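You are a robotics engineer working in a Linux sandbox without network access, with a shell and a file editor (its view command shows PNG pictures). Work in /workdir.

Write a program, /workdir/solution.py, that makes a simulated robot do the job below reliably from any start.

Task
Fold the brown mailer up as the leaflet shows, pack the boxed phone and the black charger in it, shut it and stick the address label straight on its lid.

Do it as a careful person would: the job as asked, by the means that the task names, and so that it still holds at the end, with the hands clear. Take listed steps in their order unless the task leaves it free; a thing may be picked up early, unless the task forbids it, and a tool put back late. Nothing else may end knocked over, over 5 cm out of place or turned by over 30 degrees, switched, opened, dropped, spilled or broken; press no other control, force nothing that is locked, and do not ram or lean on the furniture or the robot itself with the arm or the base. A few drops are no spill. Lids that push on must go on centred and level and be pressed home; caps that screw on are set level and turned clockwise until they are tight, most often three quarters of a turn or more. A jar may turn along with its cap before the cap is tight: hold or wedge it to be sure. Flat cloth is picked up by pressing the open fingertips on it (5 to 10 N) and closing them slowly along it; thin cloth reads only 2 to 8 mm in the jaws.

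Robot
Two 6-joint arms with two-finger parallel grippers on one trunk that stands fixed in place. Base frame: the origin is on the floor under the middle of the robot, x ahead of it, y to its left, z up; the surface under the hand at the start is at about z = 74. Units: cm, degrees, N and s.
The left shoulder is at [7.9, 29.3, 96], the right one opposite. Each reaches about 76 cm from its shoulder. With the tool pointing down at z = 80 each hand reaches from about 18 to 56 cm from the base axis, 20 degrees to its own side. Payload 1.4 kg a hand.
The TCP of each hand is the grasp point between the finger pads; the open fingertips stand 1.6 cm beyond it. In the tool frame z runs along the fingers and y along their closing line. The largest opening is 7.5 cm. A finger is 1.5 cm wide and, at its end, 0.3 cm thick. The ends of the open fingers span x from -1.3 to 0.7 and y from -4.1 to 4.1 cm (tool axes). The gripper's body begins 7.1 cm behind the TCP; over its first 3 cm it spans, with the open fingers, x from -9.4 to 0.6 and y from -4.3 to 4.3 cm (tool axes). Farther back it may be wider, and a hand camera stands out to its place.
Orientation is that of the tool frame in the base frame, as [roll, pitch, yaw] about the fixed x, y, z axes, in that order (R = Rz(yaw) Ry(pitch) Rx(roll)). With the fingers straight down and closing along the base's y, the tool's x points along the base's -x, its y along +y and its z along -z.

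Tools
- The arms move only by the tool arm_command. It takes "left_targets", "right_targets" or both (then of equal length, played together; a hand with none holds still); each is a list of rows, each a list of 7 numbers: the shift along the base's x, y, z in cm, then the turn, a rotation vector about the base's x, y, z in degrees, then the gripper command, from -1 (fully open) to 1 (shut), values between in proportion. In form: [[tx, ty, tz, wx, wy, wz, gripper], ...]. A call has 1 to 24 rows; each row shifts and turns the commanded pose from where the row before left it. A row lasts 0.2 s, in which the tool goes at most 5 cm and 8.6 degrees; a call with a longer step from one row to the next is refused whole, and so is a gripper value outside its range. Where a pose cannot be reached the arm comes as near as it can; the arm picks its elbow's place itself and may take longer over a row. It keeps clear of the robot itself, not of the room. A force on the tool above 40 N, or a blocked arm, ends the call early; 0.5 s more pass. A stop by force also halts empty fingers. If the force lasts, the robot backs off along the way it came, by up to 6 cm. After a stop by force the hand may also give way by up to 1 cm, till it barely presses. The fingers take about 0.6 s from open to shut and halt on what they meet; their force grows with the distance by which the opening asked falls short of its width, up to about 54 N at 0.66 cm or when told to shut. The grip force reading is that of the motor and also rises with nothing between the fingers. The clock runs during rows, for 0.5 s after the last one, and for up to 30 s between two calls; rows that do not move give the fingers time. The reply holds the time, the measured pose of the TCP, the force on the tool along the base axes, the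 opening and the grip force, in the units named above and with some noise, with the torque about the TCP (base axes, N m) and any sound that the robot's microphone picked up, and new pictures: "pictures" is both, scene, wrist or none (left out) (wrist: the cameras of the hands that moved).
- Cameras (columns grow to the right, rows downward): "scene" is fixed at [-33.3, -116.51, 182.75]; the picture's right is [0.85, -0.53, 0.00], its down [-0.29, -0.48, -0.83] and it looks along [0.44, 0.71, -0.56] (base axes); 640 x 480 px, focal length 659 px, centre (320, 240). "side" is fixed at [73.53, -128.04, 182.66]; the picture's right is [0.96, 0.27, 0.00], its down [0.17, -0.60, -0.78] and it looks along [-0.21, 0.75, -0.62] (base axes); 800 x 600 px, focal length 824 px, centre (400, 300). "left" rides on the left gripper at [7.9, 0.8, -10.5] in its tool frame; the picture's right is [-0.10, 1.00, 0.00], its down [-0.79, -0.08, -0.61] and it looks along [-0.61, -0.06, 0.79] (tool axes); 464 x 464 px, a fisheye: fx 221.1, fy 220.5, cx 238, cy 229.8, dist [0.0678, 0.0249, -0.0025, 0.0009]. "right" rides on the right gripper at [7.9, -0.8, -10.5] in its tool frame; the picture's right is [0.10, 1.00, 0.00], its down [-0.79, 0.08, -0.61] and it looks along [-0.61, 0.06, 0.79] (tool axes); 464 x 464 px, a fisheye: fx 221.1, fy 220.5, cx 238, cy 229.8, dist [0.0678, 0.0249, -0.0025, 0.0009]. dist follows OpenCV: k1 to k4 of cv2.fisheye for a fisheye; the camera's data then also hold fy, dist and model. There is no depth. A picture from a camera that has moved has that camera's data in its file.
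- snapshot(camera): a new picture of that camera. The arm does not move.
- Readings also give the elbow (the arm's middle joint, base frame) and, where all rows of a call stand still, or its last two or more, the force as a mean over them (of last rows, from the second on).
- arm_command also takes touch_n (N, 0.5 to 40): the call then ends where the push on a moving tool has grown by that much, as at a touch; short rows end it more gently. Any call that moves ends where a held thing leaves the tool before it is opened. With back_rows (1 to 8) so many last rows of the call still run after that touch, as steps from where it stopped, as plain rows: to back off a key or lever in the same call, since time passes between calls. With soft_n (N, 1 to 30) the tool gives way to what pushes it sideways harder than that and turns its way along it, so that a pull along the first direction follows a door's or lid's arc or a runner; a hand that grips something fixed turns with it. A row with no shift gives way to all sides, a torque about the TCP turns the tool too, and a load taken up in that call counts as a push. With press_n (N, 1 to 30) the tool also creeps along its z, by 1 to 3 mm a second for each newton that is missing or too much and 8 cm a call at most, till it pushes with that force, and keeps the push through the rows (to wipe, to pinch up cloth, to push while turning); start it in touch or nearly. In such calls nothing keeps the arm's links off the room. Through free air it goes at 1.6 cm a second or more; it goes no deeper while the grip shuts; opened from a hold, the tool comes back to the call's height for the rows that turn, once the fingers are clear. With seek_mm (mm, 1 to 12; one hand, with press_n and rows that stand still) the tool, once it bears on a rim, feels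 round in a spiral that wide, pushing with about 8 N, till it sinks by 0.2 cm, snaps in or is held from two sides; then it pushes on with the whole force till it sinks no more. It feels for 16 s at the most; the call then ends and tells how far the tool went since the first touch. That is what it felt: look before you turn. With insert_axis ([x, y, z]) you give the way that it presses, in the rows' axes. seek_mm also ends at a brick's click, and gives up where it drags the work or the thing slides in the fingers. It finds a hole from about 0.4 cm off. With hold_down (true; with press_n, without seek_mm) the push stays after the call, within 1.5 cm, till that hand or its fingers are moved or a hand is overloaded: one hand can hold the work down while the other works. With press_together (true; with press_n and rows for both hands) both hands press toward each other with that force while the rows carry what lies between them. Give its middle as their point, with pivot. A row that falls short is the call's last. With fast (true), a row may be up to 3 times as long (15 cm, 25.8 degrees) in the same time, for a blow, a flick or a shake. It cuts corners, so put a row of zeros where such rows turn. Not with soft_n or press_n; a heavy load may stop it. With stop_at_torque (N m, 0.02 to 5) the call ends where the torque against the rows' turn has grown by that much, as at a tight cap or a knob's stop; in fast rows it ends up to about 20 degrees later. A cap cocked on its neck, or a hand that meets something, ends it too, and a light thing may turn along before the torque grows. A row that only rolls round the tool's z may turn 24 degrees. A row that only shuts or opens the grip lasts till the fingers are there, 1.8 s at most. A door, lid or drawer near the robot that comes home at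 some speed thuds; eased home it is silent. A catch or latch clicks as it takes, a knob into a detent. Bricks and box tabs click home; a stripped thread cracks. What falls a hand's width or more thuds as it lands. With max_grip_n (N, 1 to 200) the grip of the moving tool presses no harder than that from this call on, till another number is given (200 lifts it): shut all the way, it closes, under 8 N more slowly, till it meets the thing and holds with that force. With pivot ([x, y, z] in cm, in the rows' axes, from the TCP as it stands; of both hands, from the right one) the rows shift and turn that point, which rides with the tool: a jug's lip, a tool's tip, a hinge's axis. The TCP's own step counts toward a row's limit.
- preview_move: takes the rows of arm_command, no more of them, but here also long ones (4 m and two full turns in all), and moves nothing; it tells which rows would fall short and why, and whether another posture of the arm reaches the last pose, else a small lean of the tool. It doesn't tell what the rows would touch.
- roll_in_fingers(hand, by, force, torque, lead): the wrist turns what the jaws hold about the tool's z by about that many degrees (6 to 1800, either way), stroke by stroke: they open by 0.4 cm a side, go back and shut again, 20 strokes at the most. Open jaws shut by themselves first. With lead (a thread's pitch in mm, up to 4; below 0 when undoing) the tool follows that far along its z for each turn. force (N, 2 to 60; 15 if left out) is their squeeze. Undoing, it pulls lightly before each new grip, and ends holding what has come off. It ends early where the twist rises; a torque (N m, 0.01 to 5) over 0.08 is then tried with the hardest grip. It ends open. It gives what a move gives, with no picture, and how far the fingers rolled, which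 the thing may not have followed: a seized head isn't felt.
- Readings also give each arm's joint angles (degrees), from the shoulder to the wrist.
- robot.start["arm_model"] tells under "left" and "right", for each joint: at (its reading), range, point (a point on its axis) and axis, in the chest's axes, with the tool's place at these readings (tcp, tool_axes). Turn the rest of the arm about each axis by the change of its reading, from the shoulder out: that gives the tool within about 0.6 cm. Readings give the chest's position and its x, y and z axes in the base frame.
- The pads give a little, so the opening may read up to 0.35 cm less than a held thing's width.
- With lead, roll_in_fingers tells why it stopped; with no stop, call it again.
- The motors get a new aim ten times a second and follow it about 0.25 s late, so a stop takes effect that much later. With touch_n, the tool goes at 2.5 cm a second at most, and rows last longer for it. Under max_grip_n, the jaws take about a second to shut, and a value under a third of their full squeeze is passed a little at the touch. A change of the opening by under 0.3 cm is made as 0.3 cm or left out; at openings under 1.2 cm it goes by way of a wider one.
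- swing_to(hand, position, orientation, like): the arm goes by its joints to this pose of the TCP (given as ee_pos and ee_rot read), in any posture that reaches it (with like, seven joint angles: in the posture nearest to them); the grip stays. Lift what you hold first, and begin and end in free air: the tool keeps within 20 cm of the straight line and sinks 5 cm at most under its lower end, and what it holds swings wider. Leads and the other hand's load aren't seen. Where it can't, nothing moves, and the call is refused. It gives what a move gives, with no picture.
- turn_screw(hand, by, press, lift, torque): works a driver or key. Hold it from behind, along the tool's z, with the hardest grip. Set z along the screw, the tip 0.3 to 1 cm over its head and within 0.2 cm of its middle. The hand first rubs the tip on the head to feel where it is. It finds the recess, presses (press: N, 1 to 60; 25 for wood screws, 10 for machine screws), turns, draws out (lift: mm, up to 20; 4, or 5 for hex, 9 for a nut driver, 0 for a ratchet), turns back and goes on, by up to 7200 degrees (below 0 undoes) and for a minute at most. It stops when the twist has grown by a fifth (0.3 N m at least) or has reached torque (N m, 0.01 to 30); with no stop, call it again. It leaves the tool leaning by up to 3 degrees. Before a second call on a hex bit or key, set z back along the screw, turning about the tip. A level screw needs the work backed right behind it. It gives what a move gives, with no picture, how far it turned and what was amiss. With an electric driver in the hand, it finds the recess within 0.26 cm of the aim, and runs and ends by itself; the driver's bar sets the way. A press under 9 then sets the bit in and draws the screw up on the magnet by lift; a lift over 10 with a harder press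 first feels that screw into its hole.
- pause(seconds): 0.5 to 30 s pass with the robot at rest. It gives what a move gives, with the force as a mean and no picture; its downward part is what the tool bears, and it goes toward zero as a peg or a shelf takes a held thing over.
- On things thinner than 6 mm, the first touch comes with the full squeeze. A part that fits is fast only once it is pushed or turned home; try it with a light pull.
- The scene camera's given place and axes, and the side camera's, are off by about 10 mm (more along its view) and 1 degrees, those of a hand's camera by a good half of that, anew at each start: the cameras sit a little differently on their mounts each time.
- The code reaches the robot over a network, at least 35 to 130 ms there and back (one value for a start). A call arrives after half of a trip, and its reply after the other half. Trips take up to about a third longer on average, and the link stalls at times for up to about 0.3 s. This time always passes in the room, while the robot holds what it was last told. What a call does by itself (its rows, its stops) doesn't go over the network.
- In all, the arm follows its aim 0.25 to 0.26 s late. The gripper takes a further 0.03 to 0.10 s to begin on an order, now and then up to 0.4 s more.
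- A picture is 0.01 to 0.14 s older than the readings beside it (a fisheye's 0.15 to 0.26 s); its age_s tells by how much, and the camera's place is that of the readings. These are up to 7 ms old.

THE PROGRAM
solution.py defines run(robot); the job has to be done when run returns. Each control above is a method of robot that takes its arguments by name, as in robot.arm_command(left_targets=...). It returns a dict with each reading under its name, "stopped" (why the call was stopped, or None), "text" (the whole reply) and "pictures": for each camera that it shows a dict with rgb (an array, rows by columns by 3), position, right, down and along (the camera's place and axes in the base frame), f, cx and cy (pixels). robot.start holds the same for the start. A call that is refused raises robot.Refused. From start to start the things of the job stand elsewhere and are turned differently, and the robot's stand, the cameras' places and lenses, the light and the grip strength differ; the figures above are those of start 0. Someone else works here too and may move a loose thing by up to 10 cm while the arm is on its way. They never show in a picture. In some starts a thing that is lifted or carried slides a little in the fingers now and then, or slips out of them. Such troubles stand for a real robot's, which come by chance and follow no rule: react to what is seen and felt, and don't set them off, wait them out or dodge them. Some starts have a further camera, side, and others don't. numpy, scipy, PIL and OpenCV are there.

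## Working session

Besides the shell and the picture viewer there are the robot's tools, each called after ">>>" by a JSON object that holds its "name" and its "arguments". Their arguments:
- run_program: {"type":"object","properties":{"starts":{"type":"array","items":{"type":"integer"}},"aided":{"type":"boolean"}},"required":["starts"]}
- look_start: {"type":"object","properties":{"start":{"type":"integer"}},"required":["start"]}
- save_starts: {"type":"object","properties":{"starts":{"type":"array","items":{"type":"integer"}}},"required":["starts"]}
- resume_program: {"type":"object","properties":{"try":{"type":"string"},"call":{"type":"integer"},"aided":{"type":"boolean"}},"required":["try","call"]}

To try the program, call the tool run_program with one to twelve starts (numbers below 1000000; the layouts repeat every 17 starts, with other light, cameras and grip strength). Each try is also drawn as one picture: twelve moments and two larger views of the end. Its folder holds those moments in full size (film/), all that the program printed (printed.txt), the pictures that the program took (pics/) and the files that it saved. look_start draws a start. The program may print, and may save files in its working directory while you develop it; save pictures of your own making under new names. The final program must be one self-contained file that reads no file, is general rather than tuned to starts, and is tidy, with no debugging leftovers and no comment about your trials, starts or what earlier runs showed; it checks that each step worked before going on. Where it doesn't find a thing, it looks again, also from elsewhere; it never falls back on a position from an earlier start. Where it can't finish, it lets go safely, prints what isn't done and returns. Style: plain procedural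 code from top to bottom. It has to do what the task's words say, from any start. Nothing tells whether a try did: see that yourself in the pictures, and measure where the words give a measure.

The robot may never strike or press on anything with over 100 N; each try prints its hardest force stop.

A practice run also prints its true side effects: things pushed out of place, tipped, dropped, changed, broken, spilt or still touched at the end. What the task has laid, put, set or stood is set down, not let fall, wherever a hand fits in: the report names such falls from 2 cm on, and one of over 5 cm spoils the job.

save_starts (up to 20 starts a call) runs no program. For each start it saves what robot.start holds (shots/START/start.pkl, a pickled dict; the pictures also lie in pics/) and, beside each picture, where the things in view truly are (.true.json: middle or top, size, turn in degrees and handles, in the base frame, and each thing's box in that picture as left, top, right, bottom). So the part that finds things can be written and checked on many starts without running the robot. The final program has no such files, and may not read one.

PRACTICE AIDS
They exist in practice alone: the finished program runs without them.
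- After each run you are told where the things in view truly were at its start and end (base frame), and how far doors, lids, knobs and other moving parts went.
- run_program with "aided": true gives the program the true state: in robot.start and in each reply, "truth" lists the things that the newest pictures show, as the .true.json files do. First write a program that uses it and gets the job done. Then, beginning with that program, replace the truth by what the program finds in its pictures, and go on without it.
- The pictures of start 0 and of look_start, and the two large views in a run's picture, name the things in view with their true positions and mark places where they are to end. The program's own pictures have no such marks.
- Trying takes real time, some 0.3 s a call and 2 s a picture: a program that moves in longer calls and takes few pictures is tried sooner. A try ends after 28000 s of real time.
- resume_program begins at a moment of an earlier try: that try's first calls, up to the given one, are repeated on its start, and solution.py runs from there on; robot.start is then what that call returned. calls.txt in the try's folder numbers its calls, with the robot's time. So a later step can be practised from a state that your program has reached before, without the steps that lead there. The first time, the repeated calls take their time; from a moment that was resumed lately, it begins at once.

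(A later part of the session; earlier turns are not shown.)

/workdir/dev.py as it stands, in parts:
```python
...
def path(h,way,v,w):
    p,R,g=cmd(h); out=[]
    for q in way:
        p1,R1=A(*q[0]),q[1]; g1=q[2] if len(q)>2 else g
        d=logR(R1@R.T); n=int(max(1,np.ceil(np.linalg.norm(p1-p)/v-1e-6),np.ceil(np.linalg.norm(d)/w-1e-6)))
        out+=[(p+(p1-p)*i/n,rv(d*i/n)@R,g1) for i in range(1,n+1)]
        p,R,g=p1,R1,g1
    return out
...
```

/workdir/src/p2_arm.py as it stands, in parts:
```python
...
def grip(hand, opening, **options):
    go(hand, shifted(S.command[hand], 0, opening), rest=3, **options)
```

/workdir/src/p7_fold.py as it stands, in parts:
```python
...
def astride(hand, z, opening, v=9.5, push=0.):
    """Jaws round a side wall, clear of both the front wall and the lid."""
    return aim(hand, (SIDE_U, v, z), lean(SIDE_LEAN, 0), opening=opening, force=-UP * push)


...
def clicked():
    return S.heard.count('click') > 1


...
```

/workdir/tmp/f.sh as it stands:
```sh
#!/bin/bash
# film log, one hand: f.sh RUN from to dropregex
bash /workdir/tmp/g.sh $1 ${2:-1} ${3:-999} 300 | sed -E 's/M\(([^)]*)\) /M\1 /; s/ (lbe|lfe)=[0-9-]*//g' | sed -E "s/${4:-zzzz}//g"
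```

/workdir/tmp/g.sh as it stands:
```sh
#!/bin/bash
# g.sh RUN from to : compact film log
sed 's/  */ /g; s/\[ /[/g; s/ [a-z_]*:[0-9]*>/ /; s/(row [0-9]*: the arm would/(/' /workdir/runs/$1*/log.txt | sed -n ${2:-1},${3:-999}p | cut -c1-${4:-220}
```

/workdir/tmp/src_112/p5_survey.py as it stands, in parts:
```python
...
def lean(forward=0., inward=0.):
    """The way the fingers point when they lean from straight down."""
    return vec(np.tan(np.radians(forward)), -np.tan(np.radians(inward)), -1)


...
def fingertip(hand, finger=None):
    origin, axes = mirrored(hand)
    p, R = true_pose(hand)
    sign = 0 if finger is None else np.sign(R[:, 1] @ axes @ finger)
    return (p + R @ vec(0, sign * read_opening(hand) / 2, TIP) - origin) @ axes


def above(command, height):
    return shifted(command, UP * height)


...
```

```bash
cd /workdir; bash tmp/f.sh 119 1 100 | cut -c1-230
```

```text
resumed 10 0.0
== 10 roll the right side in @230
#231 take_back_ear:54 L[-4.1 16.6 18.5] w0.00 g36 F[0 0 0] R[8.8 9.6 10.1] w4.48 g0 F[-1 -1 0] M33.7,4.9,-3,t15 bw=18 fw=77 rbe=90 rfe=85
#233 take_back_ear:55 L[-4.1 16.6 18.5] w0.00 g36 F[0 0 -1] R[8.6 9.6 3.2] w4.48 g0 F[-3 -2 0] M33.7,4.9,-3,t15 bw=18 fw=77 rbe=90 rfe=85
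#235 take_back_ear:56 L[-4.1 16.6 18.5] w0.00 g36 F[0 0 0] R[8.7 9.5 3.2] w0.23 g51 F[-2 -1 1] M33.8,4.9,-3,t15 bw=18 fw=77 rbe=91 rfe=85
#237 turn_back_wall:90 L[-4. 16.6 18.5] w0.00 g36 F[0 -2 -1] R[5.1 9.5 4.4] w0.23 g51 F[-1 1 5] M33.6,5.0,-3,t0 bw=52 fw=77 rbe=90 rfe=85
#239 take_back_ear:54 L[5.3 9.6 11.7] w4.45 g0 F[-2 2 0] R[5.1 9.5 4.4] w0.23 g51 F[-1 0 5] M33.6,5.0,-3,t0 bw=52 fw=77 rbe=90 rfe=85
#241 take_back_ear:55 L[5.2 9.7 4.6] w4.45 g0 F[-2 1 0] R[5.1 9.5 4.4] w0.23 g51 F[-1 1 5] M33.6,5.0,-3,t0 bw=52 fw=77 rbe=90 rfe=85
#243 take_back_ear:56 L[5.2 9.7 4.6] w0.23 g51 F[-4 1 0] R[5.1 9.5 4.4] w0.23 g51 F[0 1 5] M33.6,5.0,-3,t0 bw=52 fw=77 rbe=90 rfe=85
#245 hold_back_wall_up:222 L[4.9 10.1 4.7] w0.23 g51 F[-3 3 2] R[4.7 9. 4.4] w0.23 g51 F[-2 0 4] M39.0,1.5,0,t0 bw=52 fw=77 rbe=88 rfe=85
#247 let_go:52 L[4.9 10.1 4.7] w0.23 g51 F[-3 2 2] R[4.7 8.9 4.5] w0.23 g51 F[-1 0 2] M39.0,1.5,0,t0 bw=52 fw=77 rbe=88 rfe=85
#249 let_go:54 L[4.9 10.1 4.7] w0.23 g51 F[-3 2 2] R[4.7 8.9 4.5] w4.03 g0 F[0 0 1] M39.0,1.5,0,t0 bw=52 fw=77 rbe=85 rfe=85
#251 let_go:55 L[4.9 10.1 4.7] w0.23 g51 F[-3 1 2] R[-0.2 9.5 10.6] w4.03 g0 F[3 3 -1] M39.0,1.5,0,t0 bw=52 fw=77 rbe=85 rfe=85
#253 turn_back_wall:90 L[2.7 9.8 3.5] w0.23 g51 F[1 0 5] R[-0.3 9.5 10.6] w4.03 g0 F[2 1 0] M39.2,1.3,-2,t0 bw=89 fw=77 rbe=85 rfe=85
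#255 rise:43 R[-0.4 9.7 13.2] w4.03 g0 F[1 0 -1] 
#256 look:65 L[2.7 9.8 3.5] w0.23 g51 F[0 1 4] R[-2.9 17. 18.9] w0.00 g38 F[-2 0 0] M39.2,1.3,-2,t0 bw=89 fw=77 rbe=85 rfe=85
 LOOK 38.1,0.5,-3 z-0.0 m0.66 1s bk=89 fw=77 rbe=86 rfe=85 | T M39.2,1.3,-2,t0 bw=89 fw=77 rbe=85 rfe=85
#259 square_front_wall:235 L[2.1 9.4 3.5] w0.23 g51 F[0 1 6] R[-9. 4.9 5.2] w0.00 g38 F[0 0 2] M39.2,1.3,-2,t0 bw=89 fw=77 rbe=85 rfe=85
#261 square_front_wall:236 L[2.1 9.4 3.5] w0.23 g51 F[1 0 4] R[-6. 5.2 5. ] w0.00 g38 F[-3 -1 1] M39.2,1.3,-2,t0 bw=89 fw=92 rbe=85 rfe=85
#263 square_front_wall:237 L[2.1 9.4 3.5] w0.23 g50 F[0 0 4] R[-8.7 5.2 10.3] w0.00 g38 F[0 0 -1] M39.2,1.3,-2,t0 bw=89 fw=92 rbe=85 rfe=85
#265 rise:43 L[2.1 9.4 3.5] w0.23 g51 F[1 0 4] R[-8.9 5.5 13.3] w0.00 g38 F[0 0 -2] M39.2,1.3,-2,t0 bw=89 fw=92 rbe=85 rfe=85
#267 raise_side:270 L[2.1 9.4 3.5] w0.23 g50 F[0 0 4] R[-0.7 25.8 15.7] w0.00 g39 F[2 -1 0] M39.2,1.3,-2,t0 bw=89 fw=92 rbe=85 rfe=85
#269 raise_side:272 L[2.1 10. 3.5] w0.23 g51 F[-1 0 6] R[-0.8 25.8 15.7] w0.00 g38 F[2 -1 1] M39.2,1.4,-2,t7 bw=90 fw=92 low=7 rbe=85 rfe=85
#271 raise_side:276 L[2.1 10. 3.5] w0.23 g51 F[0 0 5] R[-0.3 25.8 2.3] w0.00 g38 F[0 -1 2] M39.2,1.4,-2,t7 bw=90 fw=92 low=7 rbe=85 rfe=85
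#273 raise_side:277 L[2.2 10.1 3.5] w0.23 g51 F[0 0 4] R[-0.7 22.5 1.9] w0.00 g39 F[1 -2 1] M39.4,1.6,-2,t7 bw=90 fw=92 low=7 rbe=85 rfe=85
#275 raise_side:278 L[2.2 10.2 3.3] w0.23 g51 F[0 3 7] R[-0.8 17.5 8.2] w0.00 g38 F[0 -1 -2] M39.5,2.1,-3,t0 bw=91 fw=91 rbe=85 rfe=85 riw=10 row=37 rwt=10
#277 raise_side:280 L[2.2 10.2 3.3] w0.23 g51 F[-1 4 8] R[-0.6 14.7 8.3] w6.00 g0 F[-2 -2 2] M39.5,2.1,-3,t0 bw=91 fw=91 rbe=85 rfe=88 riw=7 row=66 rwt=7
#279 roll_side:293 L[2.2 10.2 3.3] w0.23 g51 F[0 3 8] R[-1.4 7.6 4.7] w6.12 g0 F[0 -1 0] M39.5,2.1,-3,t0 bw=91 fw=91 rbe=90 rfe=90 riw=9 row=90 rwt=91
#281 roll_side:297 L[2.2 10.2 3.3] w0.23 g51 F[-1 3 8] R[-0.2 7.3 2.9] w3.88 g0 F[-1 0 2] M39.5,2.1,-3,t0 bw=91 fw=90 rbe=90 rfe=90 riw=44 row=90 rwt=98
#283 lock_side:310 L[2.3 10.2 3.3] w0.23 g51 F[0 2 8] R[-0.2 8.7 2.3] w0.87 g50 F[2 3 3] M39.5,2.1,-3,t0 bw=91 fw=90 rbe=90 rfe=90 riw=111 row=90 rwt=69
#285 lock_side:318 L[2.3 10.2 3.3] w0.23 g51 F[-1 3 7] R[-0.2 8.7 2.2] w0.87 g51 F[-2 1 10] M39.5,2.1,-3,t0 bw=91 fw=90 rbe=90 rfe=90 riw=111 row=90 rwt=69
#287 lock_side:319 L[2.3 10.2 3.3] w0.23 g51 F[-1 2 8] R[-0.1 8.7 1.4] w0.87 g51 F[-1 2 4] M39.6,2.1,-3,t0 bw=91 fw=90 rbe=90 rfe=90 riw=110 row=90 rwt=70
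#289 lock_side:312 L[2.2 10. 3.3] w0.23 g51 F[-1 2 8] R[-0.8 9. 2.1] w1.25 g1 F[1 1 -2] M39.5,1.9,-3,t0 bw=91 fw=90 rbe=90 rfe=90 riw=109 row=90 rwt=69
#291 lock_side:313 L[2.2 9.8 3.3] w0.23 g51 F[-1 1 8] R[-0.8 9.1 2. ] w0.84 g51 F[1 2 0] M39.5,1.7,-3,t0 bw=91 fw=90 rbe=90 rfe=90 riw=108 row=90 rwt=73
#293 lock_side:318 L[2.2 9.8 3.3] w0.23 g51 F[-1 1 7] R[-0.8 9.1 1.8] w0.84 g51 F[-3 0 10] M39.5,1.7,-3,t0 bw=91 fw=90 rbe=90 rfe=90 riw=108 row=90 rwt=73
#295 lock_side:319 L[2.2 9.8 3.3] w0.23 g51 F[-2 1 8] R[-0.8 9.1 1. ] w0.95 g2 F[-2 0 2] M39.5,1.7,-3,t0 bw=91 fw=90 rbe=90 rfe=90 riw=104 row=90 rwt=76
#297 lock_side:312 L[2.2 9.8 3.3] w0.23 g51 F[-1 2 8] R[-1. 9.3 1.9] w1.37 g0 F[1 1 -2] M39.5,1.7,-3,t0 bw=91 fw=90 rbe=90 rfe=90 riw=102 row=90 rwt=77
#299 lock_side:313 L[2.2 9.8 3.3] w0.23 g51 F[-1 0 7] R[-1. 9.2 1.9] w0.87 g51 F[0 2 -1] M39.5,1.6,-3,t0 bw=91 fw=90 rbe=90 rfe=90 riw=103 row=90 rwt=78
#301 lock_side:318 L[2.2 9.8 3.3] w0.23 g51 F[-1 1 7] R[-1.1 9.2 1.7] w0.87 g51 F[-4 0 8] M39.5,1.6,-2,t0 bw=91 fw=90 rbe=90 rfe=90 riw=102 row=90 rwt=78
#303 lock_side:319 L[2.2 9.8 3.3] w0.23 g51 F[0 1 8] R[-1.1 9.3 1.7] w0.87 g51 F[-3 0 10] M39.5,1.6,-2,t0 bw=91 fw=90 rbe=90 rfe=90 riw=102 row=90 rwt=78
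#305 lock_side:312 L[2.2 9.8 3.3] w0.23 g51 F[-2 2 8] R[-1. 9.3 1.9] w1.25 g1 F[1 1 -1] M39.5,1.6,-2,t0 bw=91 fw=90 rbe=90 rfe=90 riw=101 row=90 rwt=78
#307 lock_side:313 L[2.2 9.7 3.3] w0.23 g51 F[-1 0 8] R[-1.1 9.3 2. ] w0.87 g51 F[0 2 0] M39.4,1.5,-3,t0 bw=91 fw=90 rbe=90 rfe=90 riw=101 row=90 rwt=79
#309 lock_side:318 L[2.2 9.7 3.3] w0.23 g51 F[-2 1 7] R[-1.1 9.3 1.7] w0.87 g51 F[-4 -2 9] M39.4,1.5,-2,t0 bw=91 fw=90 rbe=90 rfe=90 riw=101 row=90 rwt=79
#311 lock_side:319 L[2.2 9.7 3.3] w0.23 g50 F[-2 2 8] R[-0.9 9.3 1. ] w0.87 g31 F[1 1 1] M39.4,1.5,-2,t0 bw=91 fw=90 rbe=90 rfe=90 riw=101 row=90 rwt=80
#313 lock_side:312 L[2.2 9.7 3.3] w0.23 g51 F[-2 2 8] R[-1.1 9.4 1.9] w1.29 g1 F[0 0 -2] M39.4,1.5,-2,t0 bw=91 fw=90 rbe=90 rfe=90 riw=101 row=90 rwt=78
#315 lock_side:313 L[2.2 9.7 3.3] w0.23 g51 F[-1 1 9] R[-1.1 9.3 2. ] w0.87 g51 F[0 3 0] M39.5,1.5,-2,t0 bw=91 fw=90 rbe=90 rfe=90 riw=101 row=90 rwt=79
#317 lock_side:318 L[2.2 9.7 3.3] w0.23 g51 F[0 1 6] R[-1.1 9.3 1.7] w0.87 g50 F[-3 -1 10] M39.4,1.5,-2,t0 bw=91 fw=90 rbe=90 rfe=90 riw=101 row=90 rwt=79
#319 lock_side:319 L[2.2 9.7 3.3] w0.23 g51 F[-1 1 8] R[-1. 9.3 0.8] w0.95 g2 F[-1 0 2] M39.5,1.5,-2,t0 bw=91 fw=90 rbe=90 rfe=90 riw=101 row=90 rwt=80
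#321 lock_side:312 L[2.2 9.7 3.3] w0.23 g50 F[-2 1 7] R[-1.1 9.4 1.9] w1.37 g0 F[1 0 -2] M39.5,1.5,-2,t0 bw=91 fw=90 rbe=90 rfe=90 riw=101 row=90 rwt=79
#323 lock_side:313 L[2.2 9.6 3.3] w0.23 g51 F[-1 0 8] R[-1.1 9.4 2. ] w0.87 g51 F[0 1 0] M39.5,1.4,-2,t0 bw=91 fw=88 rbe=90 rfe=90 riw=101 row=90 rwt=79
#325 lock_side:318 L[2.2 9.6 3.3] w0.23 g51 F[1 0 7] R[-1.1 9.4 1.7] w0.87 g51 F[-4 -2 10] M39.4,1.4,-2,t0 bw=91 fw=88 rbe=90 rfe=90 riw=101 row=90 rwt=79
#327 lock_side:319 L[2.2 9.6 3.3] w0.23 g51 F[0 0 7] R[-1.1 9.4 1.7] w0.91 g10 F[-4 -2 10] M39.4,1.4,-2,t0 bw=91 fw=88 rbe=90 rfe=90 riw=100 row=90 rwt=80
#329 let_go:52 L[2.2 9.6 3.3] w0.23 g51 F[-2 1 9] R[-1.1 9.3 1.8] w0.91 g10 F[0 0 2] M39.4,1.4,-2,t0 bw=91 fw=88 rbe=90 rfe=90 riw=100 row=90 rwt=80
#331 let_go:54 L[2.2 9.6 3.3] w0.23 g51 F[-2 1 9] R[-1.2 9.4 1.7] w4.03 g0 F[0 1 2] M39.5,1.4,-2,t0 bw=91 fw=88 rbe=90 rfe=90 riw=100 row=90 rwt=80
#333 let_go:55 L[2.2 9.6 3.3] w0.23 g51 F[-1 1 8] R[-4.3 10.1 9.4] w4.03 g0 F[2 0 -1] M39.5,1.4,-2,t0 bw=91 fw=88 rbe=90 rfe=90 riw=100 row=90 rwt=80
#335 rise:43 R[-4.6 10.4 13.4] w4.03 g0 F[0 0 -2] 
#336 look:65 L[2.2 9.6 3.3] w0.23 g52 F[0 1 7] R[-2.5 17.3 18.7] w0.00 g37 F[-1 -1 -1] M39.5,1.4,-2,t0 bw=91 fw=88 rbe=90 rfe=90 riw=100 row=90 rwt=80
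 LOOK 38.2,0.4,-3 z-0.0 m0.60 1s bk=90 fw=90 rbe=88 rfe=92 rl=99 rr=79 rw=92 | T M39.5,1.4,-2,t0 bw=91 fw=88 rbe=90 rfe=90 riw=100 row=90 rwt=80
#339 square_front_wall:235 L[2.1 9.7 3.3] w0.23 g50 F[-1 2 8] R[-9.2 5. 5.4] w0.00 g37 F[0 1 2] M39.5,1.4,-2,t0 bw=91 fw=88 rbe=90 rfe=90 riw=100 row=90 rwt=80
#341 square_front_wall:236 L[2.1 9.7 3.3] w0.23 g51 F[-1 0 7] R[-6.1 5.1 5. ] w0.00 g37 F[-3 -1 0] M39.5,1.4,-2,t0 bw=91 fw=91 rbe=90 rfe=90 riw=100 row=90 rwt=80
#343 square_front_wall:237 L[2.1 9.7 3.3] w0.23 g51 F[-2 1 9] R[-8.7 5.2 10.3] w0.00 g38 F[0 0 -2] M39.5,1.4,-2,t0 bw=91 fw=91 rbe=90 rfe=90 riw=100 row=90 rwt=80
#345 fold_side:331 L[2.1 9.7 3.3] w0.23 g51 F[-1 1 7] R[-1. 9.3 10.5] w3.99 g0 F[-2 0 0] M39.5,1.4,-2,t0 bw=91 fw=91 rbe=90 rfe=90 riw=100 row=90 rwt=80
#347 fold_side:332 L[2.1 9.7 3.3] w0.23 g51 F[0 1 8] R[-0.8 9.2 3.9] w3.99 g0 F[0 0 1] M39.5,1.4,-2,t0 bw=91 fw=91 rbe=90 rfe=90 riw=100 row=90 rwt=80
#349 lock_side:310 L[2.1 9.7 3.3] w0.23 g51 F[0 0 8] R[-0.7 9.3 1.4] w0.84 g51 F[2 2 -1] click, click M39.5,1.4,-2,t0 bw=91 fw=91 rbe=90 rfe=90 riw=100 row=90 rwt=81
#351 let_go:52 L[2.1 9.7 3.3] w0.23 g51 F[0 0 7] R[-0.7 9.3 1.4] w0.84 g51 F[-1 1 0] M39.5,1.4,-2,t0 bw=91 fw=91 rbe=90 rfe=90 riw=100 row=90 rwt=81
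#353 let_go:54 L[2.1 9.7 3.3] w0.23 g51 F[0 0 9] R[-0.8 9.3 1.3] w3.95 g0 F[0 0 0] M39.5,1.4,-2,t0 bw=91 fw=91 rbe=90 rfe=90 riw=99 row=90 rwt=81
#355 let_go:55 L[2.1 9.7 3.3] w0.23 g51 F[0 2 7] R[-3.9 10. 9.1] w3.95 g0 F[1 0 0] M39.5,1.4,-2,t0 bw=91 fw=91 rbe=90 rfe=90 riw=99 row=90 rwt=81
#357 rise:43 R[-4.2 10.3 13.3] w3.95 g0 F[1 1 0] 
#358 look:65 L[2.1 9.7 3.3] w0.23 g51 F[-1 1 7] R[-2.3 17.3 18.8] w0.00 g39 F[-3 0 -2] M39.5,1.4,-2,t0 bw=91 fw=91 rbe=90 rfe=90 riw=99 row=90 rwt=81
 LOOK 38.2,0.5,-3 z-0.0 m0.60 1s bk=90 fw=93 rbe=85 rfe=92 rl=99 rr=78 rw=92 | T M39.5,1.4,-2,t0 bw=91 fw=91 rbe=90 rfe=90 riw=99 row=90 rwt=81
#361 let_go:52 L[2.3 9.6 3.5] w0.23 g51 F[2 -1 0] R[-2.3 17.3 18.8] w0.00 g39 F[-1 -1 0] M39.5,1.4,-3,t0 bw=91 fw=91 rbe=90 rfe=90 riw=99 row=90 rwt=81
#363 let_go:54 L[2.3 9.6 3.5] w4.03 g0 F[0 0 0] R[-2.3 17.3 18.8] w0.00 g39 F[-3 0 -1] M39.5,1.4,-3,t0 bw=90 fw=91 rbe=90 rfe=90 riw=99 row=90 rwt=81
#365 let_go:55 L[-2.2 9.3 10.3] w4.03 g0 F[1 -1 -1] R[-2.3 17.3 18.8] w0.00 g40 F[-2 0 0] M39.5,1.4,-3,t0 bw=90 fw=91 rbe=90 rfe=90 riw=99 row=90 rwt=81
 done cpu 6s M39.5,1.4,-3,t0 bw=90 fw=91 rbe=90 rfe=90 riw=99 row=90 rwt=81
== 11 roll the left side in @367
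#368 hold_wall:247 L[-2.2 9.4 10.3] w4.03 g0 F[1 0 -1] R[-0.5 9.2 11.2] w3.99 g0 F[1 0 2] M39.5,1.4,-3,t0 bw=90 fw=91 rbe=90 rfe=90 riw=99 row=90 rwt=81
#370 hold_wall:248 L[-2.2 9.4 10.3] w4.03 g0 F[1 0 0] R[-0.6 9.3 3.9] w3.99 g0 F[1 1 1] M39.5,1.4,-3,t0 bw=90 fw=91 rbe=90 rfe=90 riw=99 row=90 rwt=81
#372 hold_wall:249 L[-2.3 9.4 10.3] w4.03 g0 F[1 -1 0] R[-0.7 9.4 3.8] w0.87 g51 F[-1 -1 0] M39.5,1.3,-3,t0 bw=90 fw=91 rbe=90 rfe=90 riw=100 row=90 rwt=81
#374 hold_wall:250 L[-2.3 9.4 10.3] w4.03 g0 F[2 -2 0] R[-0.8 9.4 3.7] w0.87 g51 F[0 0 7] M39.5,1.3,-3,t0 bw=90 fw=91 rbe=90 rfe=90 riw=100 row=90 rwt=81
#376 rise:43 L[-2.3 9.6 13.3] w4.03 g0 F[-1 0 -1] R[-0.8 9.4 3.7] w0.87 g50 F[0 -1 6] M39.5,1.3,-3,t0 bw=90 fw=91 rbe=90 rfe=90 riw=100 row=90 rwt=81
#378 raise_side:270 L[-0.8 24.6 15.9] w0.00 g38 F[-2 -1 0] R[-0.8 9.4 3.7] w0.87 g51 F[-1 1 7] M39.5,1.3,-3,t0 bw=90 fw=91 rbe=90 rfe=90 riw=100 row=90 rwt=81
#380 raise_side:272 L[-0.8 24.6 15.9] w0.00 g38 F[-2 -1 -1] R[-0.7 10.5 3.6] w0.87 g51 F[-2 0 7] M39.7,0.8,-3,t20 bw=90 fw=91 rbe=90 rfe=90 riw=100 row=90 rwt=81
#382 raise_side:276 L[-0.4 24.7 8.5] w0.00 g39 F[0 1 1] R[-0.6 10.5 3.6] w0.87 g51 F[-1 0 7] M39.7,0.9,-3,t20 bw=90 fw=91 rbe=90 rfe=90 riw=100 row=90 rwt=81
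#384 raise_side:277 L[-0.5 20.8 8.2] w0.00 g38 F[2 3 0] R[-0.6 10.5 3.6] w0.87 g51 F[-2 0 7] M39.8,0.8,-3,t20 bw=90 fw=91 rbe=90 rfe=90 riw=100 row=90 rwt=81
#386 raise_side:278 L[-0.2 17.5 8.6] w0.00 g38 F[0 1 1] R[-0.6 9.6 3.5] w0.87 g51 F[-1 -1 13] M39.8,1.2,-3,t1 bw=90 fw=90 liw=8 low=43 lwt=9 rbe=90 rfe=90 riw=99 row=90 rwt=81
#388 raise_side:280 L[-0.3 14.8 8.4] w6.04 g0 F[1 0 1] R[-0.6 9.6 3.5] w0.87 g51 F[0 0 12] M39.8,1.2,-3,t0 bw=90 fw=90 liw=6 low=71 lwt=8 rbe=90 rfe=90 riw=99 row=90 rwt=81
#390 roll_side:293 L[-1.3 7.7 4.6] w6.16 g0 F[0 -1 -1] R[-0.6 9.6 3.5] w0.87 g51 F[-1 1 11] M39.8,1.2,-2,t0 bw=90 fw=90 liw=11 low=90 lwt=89 rbe=90 rfe=90 riw=99 row=90 rwt=81
#392 roll_side:297 L[-0.4 8.1 2.8] w3.88 g1 F[-3 2 2] R[-0.6 9.7 3.4] w0.87 g51 F[-1 0 14] M39.8,1.1,-3,t0 bw=90 fw=90 liw=45 low=90 lwt=99 rbe=90 rfe=90 riw=99 row=90 rwt=81
#394 lock_side:310 L[-0.2 9.3 2.3] w0.87 g28 F[1 -1 4] R[-0.5 9.9 3.4] w0.87 g51 F[-1 1 12] M39.9,0.8,-3,t0 bw=90 fw=90 liw=111 low=90 lwt=69 rbe=90 rfe=90 riw=99 row=90 rwt=81
#396 lock_side:318 L[-0.1 9.3 2.2] w0.87 g29 F[-2 1 12] R[-0.5 9.9 3.4] w0.87 g51 F[-1 1 13] M39.9,0.8,-3,t0 bw=90 fw=90 liw=111 low=90 lwt=69 rbe=90 rfe=90 riw=99 row=90 rwt=81
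#398 lock_side:319 L[-0.1 9.4 2.4] w0.87 g20 F[2 0 0] R[-0.5 9.9 3.4] w0.87 g51 F[-1 0 13] M39.9,0.9,-3,t0 bw=90 fw=90 liw=107 low=90 lwt=73 rbe=90 rfe=90 riw=99 row=90 rwt=81
#400 lock_side:312 L[-0.7 9.5 2. ] w1.29 g0 F[2 -2 -2] R[-0.5 9.9 3.4] w0.87 g51 F[0 0 11] M39.9,0.9,-3,t0 bw=90 fw=90 liw=103 low=90 lwt=76 rbe=90 rfe=90 riw=99 row=90 rwt=81
#402 lock_side:313 L[-0.7 9.4 2.1] w0.84 g51 F[0 0 0] R[-0.5 9.9 3.4] w0.87 g51 F[-2 0 12] M39.9,0.9,-3,t0 bw=90 fw=90 liw=104 low=90 lwt=77 rbe=90 rfe=90 riw=99 row=90 rwt=81
#404 lock_side:318 L[-0.7 9.4 1.9] w0.84 g51 F[-2 2 10] R[-0.5 9.9 3.4] w0.87 g51 F[0 0 11] M39.9,0.9,-3,t0 bw=90 fw=90 liw=104 low=90 lwt=76 rbe=90 rfe=90 riw=99 row=90 rwt=81
#406 lock_side:319 L[-0.7 9.3 2. ] w0.95 g2 F[0 0 1] R[-0.5 9.9 3.4] w0.87 g51 F[0 0 12] M39.9,0.9,-3,t0 bw=90 fw=90 liw=103 low=90 lwt=77 rbe=90 rfe=90 riw=99 row=90 rwt=81
#408 lock_side:312 L[-0.9 9.5 2. ] w1.33 g0 F[0 0 -2] R[-0.5 9.9 3.4] w0.87 g51 F[0 0 12] M39.9,0.9,-3,t0 bw=90 fw=90 liw=102 low=90 lwt=78 rbe=90 rfe=90 riw=99 row=90 rwt=81
#410 lock_side:313 L[-0.9 9.4 2. ] w0.84 g51 F[1 0 0] R[-0.5 9.9 3.4] w0.87 g51 F[0 1 12] M39.9,0.9,-3,t0 bw=90 fw=90 liw=103 low=90 lwt=78 rbe=90 rfe=90 riw=99 row=90 rwt=81
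#412 lock_side:318 L[-0.9 9.4 1.9] w0.84 g51 F[-2 2 10] R[-0.5 9.9 3.4] w0.87 g51 F[-1 1 13] M39.9,0.9,-3,t0 bw=90 fw=90 liw=103 low=90 lwt=77 rbe=90 rfe=90 riw=99 row=90 rwt=81
#414 lock_side:319 L[-0.9 9.4 2. ] w0.91 g8 F[-2 0 2] R[-0.5 9.9 3.4] w0.87 g51 F[0 1 12] M39.9,0.9,-3,t0 bw=90 fw=90 liw=103 low=90 lwt=78 rbe=90 rfe=90 riw=99 row=90 rwt=81
#416 lock_side:312 L[-1. 9.5 2. ] w1.33 g0 F[0 0 -2] R[-0.5 9.9 3.4] w0.87 g51 F[-1 0 12] M39.9,0.9,-3,t0 bw=90 fw=90 liw=101 low=90 lwt=78 rbe=90 rfe=90 riw=99 row=90 rwt=81
```

```bash
cd /workdir; bash tmp/f.sh 119 101 140 'R\[.*\] M| (bw|rbe|rfe|riw|row|rwt)=[0-9]*' | cut -c1-170; grep -n -A32 'def roll_side' tmp/src_112/p7_fold.py | tail -22
```

```text
#418 lock_side:313 L[-1. 9.4 2. ] w0.84 g51 F[0 -1 0] 39.9,0.9,-3,t0 fw=90 liw=102 low=90 lwt=79
#420 lock_side:318 L[-1. 9.4 1.9] w0.84 g51 F[-3 1 9] 39.9,0.9,-3,t0 fw=90 liw=102 low=90 lwt=78
#422 lock_side:319 L[-1. 9.4 2. ] w0.87 g31 F[1 -1 0] 39.9,0.9,-3,t0 fw=90 liw=101 low=90 lwt=79
#424 lock_side:312 L[-1.1 9.5 1.9] w1.29 g0 F[0 -2 -1] 39.9,0.9,-3,t0 fw=90 liw=100 low=90 lwt=79
#426 lock_side:313 L[-1. 9.4 2. ] w0.84 g51 F[0 -1 1] 39.9,0.9,-3,t0 fw=90 liw=101 low=90 lwt=80
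#428 lock_side:318 L[-1. 9.4 1.8] w0.84 g51 F[-4 2 10] 39.9,0.9,-3,t0 fw=90 liw=101 low=90 lwt=79
#430 lock_side:319 L[-1.1 9.4 1.9] w0.95 g2 F[-1 0 2] 39.9,0.9,-3,t0 fw=90 liw=101 low=90 lwt=80
#432 lock_side:312 L[-1.1 9.5 1.9] w1.33 g0 F[1 -1 -2] 39.9,0.9,-3,t0 fw=90 liw=100 low=90 lwt=80
#434 lock_side:313 L[-1.1 9.5 1.9] w0.84 g51 F[0 0 -1] 39.9,0.9,-3,t0 fw=90 liw=100 low=90 lwt=80
#436 lock_side:318 L[-1.1 9.5 1.7] w0.84 g51 F[-4 2 10] 39.9,0.9,-3,t0 fw=90 liw=100 low=90 lwt=80
#438 lock_side:319 L[-1.1 9.4 1.8] w0.91 g13 F[-1 0 1] 39.9,0.9,-3,t0 fw=90 liw=100 low=90 lwt=80
#440 let_go:52 L[-1.2 9.4 1.8] w0.91 g14 F[-2 0 1] 39.9,0.9,-3,t0 fw=90 liw=100 low=90 lwt=80
#442 let_go:54 L[-1.1 9.4 1.8] w4.03 g0 F[-1 0 0] 39.9,0.9,-3,t0 fw=90 liw=100 low=90 lwt=80
#444 let_go:55 L[-4.4 9.6 9.4] w4.03 g0 F[0 0 -2] 39.9,0.9,-3,t0 fw=88 liw=100 low=90 lwt=80
#446 rise:43 L[-4.4 9.6 13.4] w4.03 g0 F[4 -1 -1] 
#447 look:65 L[-4.2 16.9 19. ] w0.00 g38 F[-1 1 -2] 39.9,0.9,-3,t0 fw=88 liw=100 low=90 lwt=80
 LOOK 38.6,0.4,-3 z0.0 m0.63 1s bk=87 fw=89 ll=99 lr=80 lw=90 rl=98 rr=82 rw=90 | T M39.9,0.9,-3,t0 fw=88 liw=100 low=90 lwt=80
#450 hold_wall:250 L[-4.4 17. 19. ] w0.00 g38 F[-2 0 0] 39.9,0.9,-3,t0 fw=88 liw=100 low=90 lwt=80
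#452 fold_side:331 L[-0.5 9.4 11. ] w3.99 g0 F[0 0 1] 39.9,0.9,-3,t0 fw=88 liw=100 low=90 lwt=80
#454 fold_side:332 L[-0.5 9.3 3.9] w3.99 g0 F[0 1 1] 39.9,0.9,-3,t0 fw=88 liw=100 low=90 lwt=80
#456 lock_side:310 L[-0.6 9.5 1.3] w0.87 g51 F[2 -2 0] R[-0.7 9.7 3.6] w0.87 g50 F[-3 -1 6] click, click M39.9,0.9,-2,t0 fw=88 liw=100 low=90 lwt=80
#458 let_go:52 L[-0.6 9.5 1.3] w0.84 g51 F[-2 2 0] 39.9,0.9,-2,t0 fw=88 liw=100 low=90 lwt=80
#460 let_go:54 L[-0.5 9.4 1.3] w3.95 g0 F[-1 0 0] 39.9,0.9,-2,t0 fw=88 liw=99 low=90 lwt=80
#462 let_go:55 L[-4. 9.7 8.5] w3.95 g0 F[0 0 0] 39.9,0.9,-2,t0 fw=88 liw=99 low=90 lwt=80
#464 rise:43 L[-4.1 9.9 13.3] w3.95 g0 F[0 0 -2] 
#465 look:65 L[-3.9 16.9 19. ] w0.00 g39 F[-2 0 -1] 39.9,0.9,-2,t0 fw=89 liw=99 low=90 lwt=80
 LOOK 38.6,0.3,-3 z-0.0 m0.64 1s bk=88 fw=90 ll=99 lr=78 lw=90 rl=98 rr=82 rw=90 | T M39.9,0.9,-2,t0 fw=89 liw=99 low=90 lwt=80
#468 let_go:52 L[-3.9 16.9 19. ] w0.00 g39 F[-2 1 0] 40.0,0.9,-2,t0 fw=89 liw=99 low=90 lwt=80
#470 let_go:54 L[-3.9 16.9 19. ] w0.00 g39 F[-2 0 0] 40.0,0.9,-2,t0 fw=89 liw=99 low=90 lwt=80
#472 let_go:55 L[-3.9 16.9 19. ] w0.00 g40 F[-1 1 -1] 40.0,0.9,-2,t0 fw=89 liw=99 low=90 lwt=80
 done cpu 4s M40.0,0.9,-2,t0 fw=89 liw=99 low=90 lwt=80
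278-        return aim(hand, (-1.5, v, z), lean(22, 0), opening=opening, force=-UP * push)
279-
280-    go(hand, pose(100, 4.3, 55, 2), pose(120, 4, 55, 3), pose(135, 3.8, 52, 3), pose(150, 3.8, 46, 3),
281-       pose(165, 4, 40, 3), pose(180, 4.5, 32, 3, 1), speed=1.2, rest=1)
282-    S.heard = ''
283-    go(hand, pose(195, 5.2, 22, 2, 1), pose(210, 5.7, 12, 1.5), pose(225, 5.7, 5, 1, -1), pose(240, 5.6, 0, 0, -2),
284-       speed=0.8, rest=1, max_grip_n=200)
285-    for squeeze in (8, 12, 6, 14, 10):
286-        go(hand, astride(8.7, 1.3, 2.8), astride(9.1, 1.4, 1.9), astride(9.5, 1.7, 0), speed=0.2, rest=4, max_grip_n=200)
287-        if read_opening(hand) < 1.2 and S.heard.count('click') < 2:
288-            go(hand, astride(9.5, 2.1, 1.3), rest=3)
289-            go(hand, astride(9.5, 2.1, 0), rest=5, max_grip_n=squeeze)
290-            for push in (6, 1.6 * squeeze):
291-                if S.heard.count('click') < 2:
292-                    go(hand, astride(9.5, 1.9, 0, push), speed=1, rest=1)
293-        if S.heard.count('click') > 1:
294-            break
295-
296-
297-def fold_side(hand):
298-    if hand == 'right':
299-        hold_back_wall_up()
```

```bash
cd /workdir; for d in runs/112_start*; do echo "$(basename $d): $(grep -E 'roll_side:(28[3-9]|29[0-9])|== 1[012]' $d/log.txt | sed -E 's/^== ([0-9]+).*/ | \1:/; s/^#[0-9]+ .*roll_side:([0-9]+) [LR]\[[^]]* ([-0-9.]+) *\] w([0-9.]+) .*click.*/\1CLICK/; s/^#[0-9]+ .*roll_side:([0-9]+) [LR]\[[^]]* ([-0-9.]+) *\] w([0-9.]+) .*/\1/' | sed 's/^2//' | tr '\n' ' ' | cut -c1-260)"; done
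```

```text
112_start102:  | 10: 83 86 88 89 92 92 86 86 88 89 92 92 86 83 86 86 86 86 86 88 89 92 92 83 86 86 86 86 86 83 86 86 86 86 86 88 89 92 92 
112_start103:  | 10: 83 86 83 86 88 89CLICK  | 11: 83 86 88 89 92 92 86 86CLICK  | 12: 
112_start104:  | 10: 83 86 88 89 92 92CLICK  | 11: 83 86 88 89 92 92 86  | 12: 
112_start105:  | 10: 83 86 88 89 92 92 86 86 88 89 92 92 86 86 88 89 92 92 86 86 88 89 92 92 86 86 86 88 89 92 92 83 86 88 89 92 92 86 83 86 88 89 92 92 86 86 88 89 92 92 86 86 88 89 92 92 86 86 88 89 92 92 86 83 86 88 89 92 92 86 86 88 89 92 92 86 
112_start106: 
112_start107:  | 10: 83 86 88 89 92 92CLICK  | 11: 83 86 88 89 92 92CLICK  | 12: 
112_start108:  | 10: 83 86 86 88 89 92 92 86 86 88 89 92 92 86 83 86 86 86 86 86 88 89 92 92 83 86 86 86 86 86 83 86 88 89 92 92 86 86 88 89 92 92 86 
112_start109:  | 10: 83 86 88 89 92 92 86 86 88 89 92 92 86 86 86 88 89 92 92 86 86 88 89 92 92 86 86 86 88 89 92 92  | 11: 83 86 88 89 92 92 86 86 88 89 92 92 86 83 86 86 86 88 89 92 92 86 86 88 89 92 92 86 86 88 89 92 92 86 86 86 88 89 92 92 83 86 86 88 89 92 92 86 86 86 
112_start111:  | 10: 83 86 88 89 92 92 86 86 88 89 92 92 86 86 88 89 92 92 86CLICK 86  | 11: 83 86 88 89 92 92 86 86 88 89 92 92 86 86 88 89 92 92 86 83 86 88 89 92 92 86 86 88 89 92 92 86 86 88 89 92 92 86 86 88 89 92 92CLICK  | 12: 
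112_start112:  | 10: 83 86 88 89 92 92 86 86 88 89 92 92 86 86 88 89 92 92 86 86 88 89 92 92 86 86 86 88 89 92 92  | 11: 83 86 88 89 92 92 86 86 88 89 92 92 86 86 86 88 89 92 92 86 86 88 89 92 92 86 83 86 86 86 88 89 92 92 86 83 86 86 86 88 89 92 92 86 86 86 88 89 92 92 86 
112_start116: 
112_start118:  | 10: 83 86 88 89 92 92 86 86 88 89 92 92 86 83 86 86 86 86 86 83 86 86 86 88 89 92 92 86 86 88 89 92 92 86 83 86 86 86 86 86 
```

```bash
cd /workdir; cat > solution.py <<'E'
import sys; sys.path.insert(0,'/workdir')
import harness
from harness import *
def lead():
    hand='right'; S.heard=''
    grip(hand,1.3); grip(hand,3)
    go(hand, astride(hand,4,3), astride(hand,8.5,3), rest=1)
    grip(hand,0)
    def top(push): return aim(hand,(0,9.3,6.8),lean(20,0),force=-UP*push)
    go(hand, above(top(0),1.2), rest=2)
    for p in (0,3,6,10,14):
        go(hand, top(p), speed=0.7, rest=2)
    go(hand, top(0), above(top(0),2), speed=1.5, rest=1)
    go(hand, astride(hand,8.5,4), rest=2); go(hand, astride(hand,3.6,4), rest=1)
    go(hand, astride(hand, 1.3, 2.8, 8.7), astride(hand, 1.4, 1.9, 9.1), astride(hand, 1.7, 0), speed=0.2, rest=4)
    grip(hand,3)
def run(robot):
    harness.run(robot, until=0, resume='119_start109', film=(10,), at=284, lead=lead)
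E
```

```text
(no output)
```

>>> {"name": "resume_program", "arguments": {"try": "119_start109", "call": 284, "aided": true}}

```text
start 109: the program ran to its end; ended at 467 s after 31 calls; force stops 0; side effects: parcel left back ear is still touched; parcel right inner is still touched; picture: runs/120_start109/film.png
truly, at the start (base frame, cm): brown mailer middle [28.9, 8.1, 74.1], turned -71.0 degrees; boxed phone middle [52.8, -14.0, 74.8], turned 10.0 degrees; brown mailer inside top [29.3, 8.3, 74.3], turned -71.0 degrees; black charger middle [28.2, -22.0, 75.0], turned 24.0 degrees; address label middle [35.3, 43.9, 81.5], turned -55.0 degrees; brown mailer left back ear middle [33.1, 22.1, 74.1], turned to 0.0 degrees (shut 90.0, open 0.0); brown mailer back wall middle [37.1, 11.0, 74.1], turned to -0.0 degrees (shut 90.0, open 0.0); brown mailer left lid wing middle [41.5, 24.2, 74.1], turned to 0.0 degrees (shut 90.0, open 0.0); brown mailer lid middle [45.1, 13.7, 74.1], turned to -0.0 degrees (shut 90.0, open 0.0); brown mailer left outer wall middle [24.7, 20.5, 74.1], turned to -0.0 degrees (shut 90.0, open 0.0); brown mailer left wall top middle [23.5, 23.9, 74.1], turned to 0.0 degrees (shut 90.0, open 0.0); brown mailer right front ear middle [24.7, -5.9, 74.1], turned to -0.0 degrees (shut 90.0, open 0.0); brown mailer left inner wall middle [22.3, 27.2, 74.1], turned to 0.0 degrees (shut 90.0, open 0.0); brown mailer right wall top middle [34.3, -7.6, 74.1], turned to 0.0 degrees (shut 90.0, open 0.0); brown mailer right outer wall middle [33.2, -4.3, 74.1], turned to -0.0 degrees (shut 90.0, open 0.0); brown mailer right inner wall middle [35.5, -11.0, 74.1], turned to 0.0 degrees (shut 90.0, open 0.0)
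truly, at the end (base frame, cm): brown mailer middle [40.0, 2.1, 74.1], turned -91.0 degrees; boxed phone middle [54.3, -17.9, 74.8], turned 1.0 degrees; brown mailer inside top [40.4, 2.1, 74.3], turned -91.0 degrees; black charger middle [50.5, -26.8, 75.0], turned 1.0 degrees; address label middle [35.3, 43.9, 81.5], turned -55.0 degrees; brown mailer left back ear middle [43.1, 11.4, 77.2], turned to 93.4 degrees (shut 90.0, open 0.0); brown mailer right inner wall middle [39.9, -8.1, 80.5], turned to 85.6 degrees (shut 90.0, open 0.0); brown mailer left front ear middle [37.1, 12.0, 77.3], turned to 81.7 degrees (shut 90.0, open 0.0); brown mailer right wall top middle [39.9, -11.3, 79.9], turned to 33.6 degrees (shut 90.0, open 0.0); brown mailer right front ear middle [36.2, -5.7, 77.3], turned to 135.5 degrees (shut 90.0, open 0.0); brown mailer left outer wall middle [40.2, 15.2, 74.2], turned to 0.5 degrees (shut 90.0, open 0.0); brown mailer right outer wall middle [39.9, -9.5, 76.9], turned to 56.9 degrees (shut 90.0, open 0.0); brown mailer right back ear middle [43.8, -5.6, 77.2], turned to 140.3 degrees (shut 90.0, open 0.0); brown mailer right lid wing middle [45.2, -9.1, 85.9], turned to 0.1 degrees (shut 90.0, open 0.0); brown mailer left lid wing middle [45.5, 13.1, 85.9], turned to 0.0 degrees (shut 90.0, open 0.0); brown mailer left wall top middle [40.2, 18.8, 74.2], turned to 0.8 degrees (shut 90.0, open 0.0)
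truly, parts that move: brown mailer left back ear turns from 90 (shut) to 0 (open) degrees: 0 at the start, 0 to 95.1 on the way, 93.4 at the end; brown mailer back wall turns from 90 (shut) to 0 (open) degrees: -0 at the start, -0 to 90.8 on the way, 90.8 at the end; brown mailer left lid wing turns from 90 (shut) to 0 (open) degrees: 0 at the start, 0 to 0 on the way, 0 at the end; brown mailer lid turns from 90 (shut) to 0 (open) degrees: -0 at the start, -0 to 0.2 on the way, 0.2 at the end; brown mailer left outer wall turns from 90 (shut) to 0 (open) degrees: -0 at the start, -0 to 6.9 on the way, 0.5 at the end; brown mailer left wall top turns from 90 (shut) to 0 (open) degrees: 0 at the start, 0 to 0.9 on the way, 0.8 at the end; brown mailer right front ear turns from 90 (shut) to 0 (open) degrees: -0 at the start, -0 to 135.5 on the way, 135.5 at the end; brown mailer left inner wall turns from 90 (shut) to 0 (open) degrees: 0 at the start, 0 to 0.3 on the way, 0.3 at the end
end roll the left side in M(40.0,2.1,-1,t0) bw=91 fw=77 lbe=93 lfe=82 rbe=140 rfe=135 riw=86 row=57 rwt=34
```

```bash
cd /workdir; bash tmp/f.sh 120 1 100 'L\[[^R]*| (bw|rbe|rfe)=[0-9]*' | cut -c1-170
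```

```text
at 284
resumed 11 59.2
#285 R[-0.1 8.6 2.3] w1.33 g4 F[1 2 3] M39.5,2.0,-3,t0 fw=77 riw=103 row=90 rwt=71
#287 R[-0.4 8.8 2.1] w3.04 g0 F[0 1 1] M39.5,2.0,-3,t0 fw=77 riw=97 row=89 rwt=71
#289 R[-1.2 9.6 7.8] w3.04 g0 F[0 1 -1] M39.6,1.8,-2,t0 fw=77 riw=60 row=51 rwt=54
#291 R[-1. 9.7 8. ] w0.00 g35 F[0 0 -1] M39.6,1.8,-2,t0 fw=77 riw=60 row=51 rwt=54
#293 R[-0.1 9.4 8.1] w0.00 g35 F[-2 -2 0] M39.6,1.8,-2,t0 fw=77 riw=60 row=51 rwt=54
#295 R[0. 9.2 7.2] w0.00 g35 F[0 0 2] M39.6,1.8,-2,t0 fw=77 riw=60 row=51 rwt=54
#297 R[0.1 9.2 7.1] w0.00 g35 F[-1 -1 5] M39.6,1.8,-2,t0 fw=77 riw=60 row=51 rwt=54
#299 R[-0.1 9.3 6.6] w0.00 g35 F[-1 -1 5] M39.6,1.8,-2,t0 fw=77 riw=62 row=50 rwt=57
#301 R[-0.2 9.3 6.5] w0.00 g35 F[-2 -1 10] M39.6,1.8,-2,t0 fw=77 riw=62 row=50 rwt=57
#303 R[-0.2 9.3 6.4] w0.00 g36 F[-1 -2 13] M39.6,1.8,-2,t0 fw=77 riw=62 row=50 rwt=57
#305 R[-0.7 9.8 7.9] w0.00 g35 F[0 0 -1] M39.6,1.8,-2,t0 fw=77 riw=60 row=49 rwt=54
#307 R[-1.1 9.7 8.2] w3.99 g0 F[2 2 -1] M39.6,1.8,-2,t0 fw=77 riw=60 row=49 rwt=54
#309 R[-0.9 9.5 6.7] w3.95 g0 F[-7 -4 22] M39.6,1.8,-2,t0 fw=77 riw=79 row=51 rwt=40
#311 R[-0.7 7.5 6.1] w0.00 g36 F[-12 -3 30] M39.7,1.8,-2,t0 fw=77 riw=86 row=55 rwt=33
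#313 R[0. 8.2 6. ] w2.96 g0 F[-11 -5 28] M40.0,2.1,-1,t0 fw=77 riw=86 row=56 rwt=34
```

```bash
cd /workdir; cat > solution.py <<'E'
import sys; sys.path.insert(0,'/workdir')
import harness
from harness import *
def lead():
    hand='right'; S.heard=''
    for n in (8,12):
        go(hand, astride(hand,2.4,1.3), rest=2)
        go(hand, astride(hand,3.2,1.3), rest=1)
        go(hand, astride(hand,3.2,0), rest=5, max_grip_n=n)
        for p in (6,12,17,22):
            go(hand, astride(hand,2,0,push=p), speed=1, rest=1)
            if clicked() or fingertip(hand)[2]<1: break
        go(hand, astride(hand,1,0), speed=1.5, rest=1)
        go(hand, astride(hand,1,1.5), rest=2, max_grip_n=200)
        grip(hand,0)
        if clicked(): break
def run(robot):
    harness.run(robot, until=0, resume='119_start109', film=(10,), at=284, lead=lead)
E
```

```text
(no output)
```

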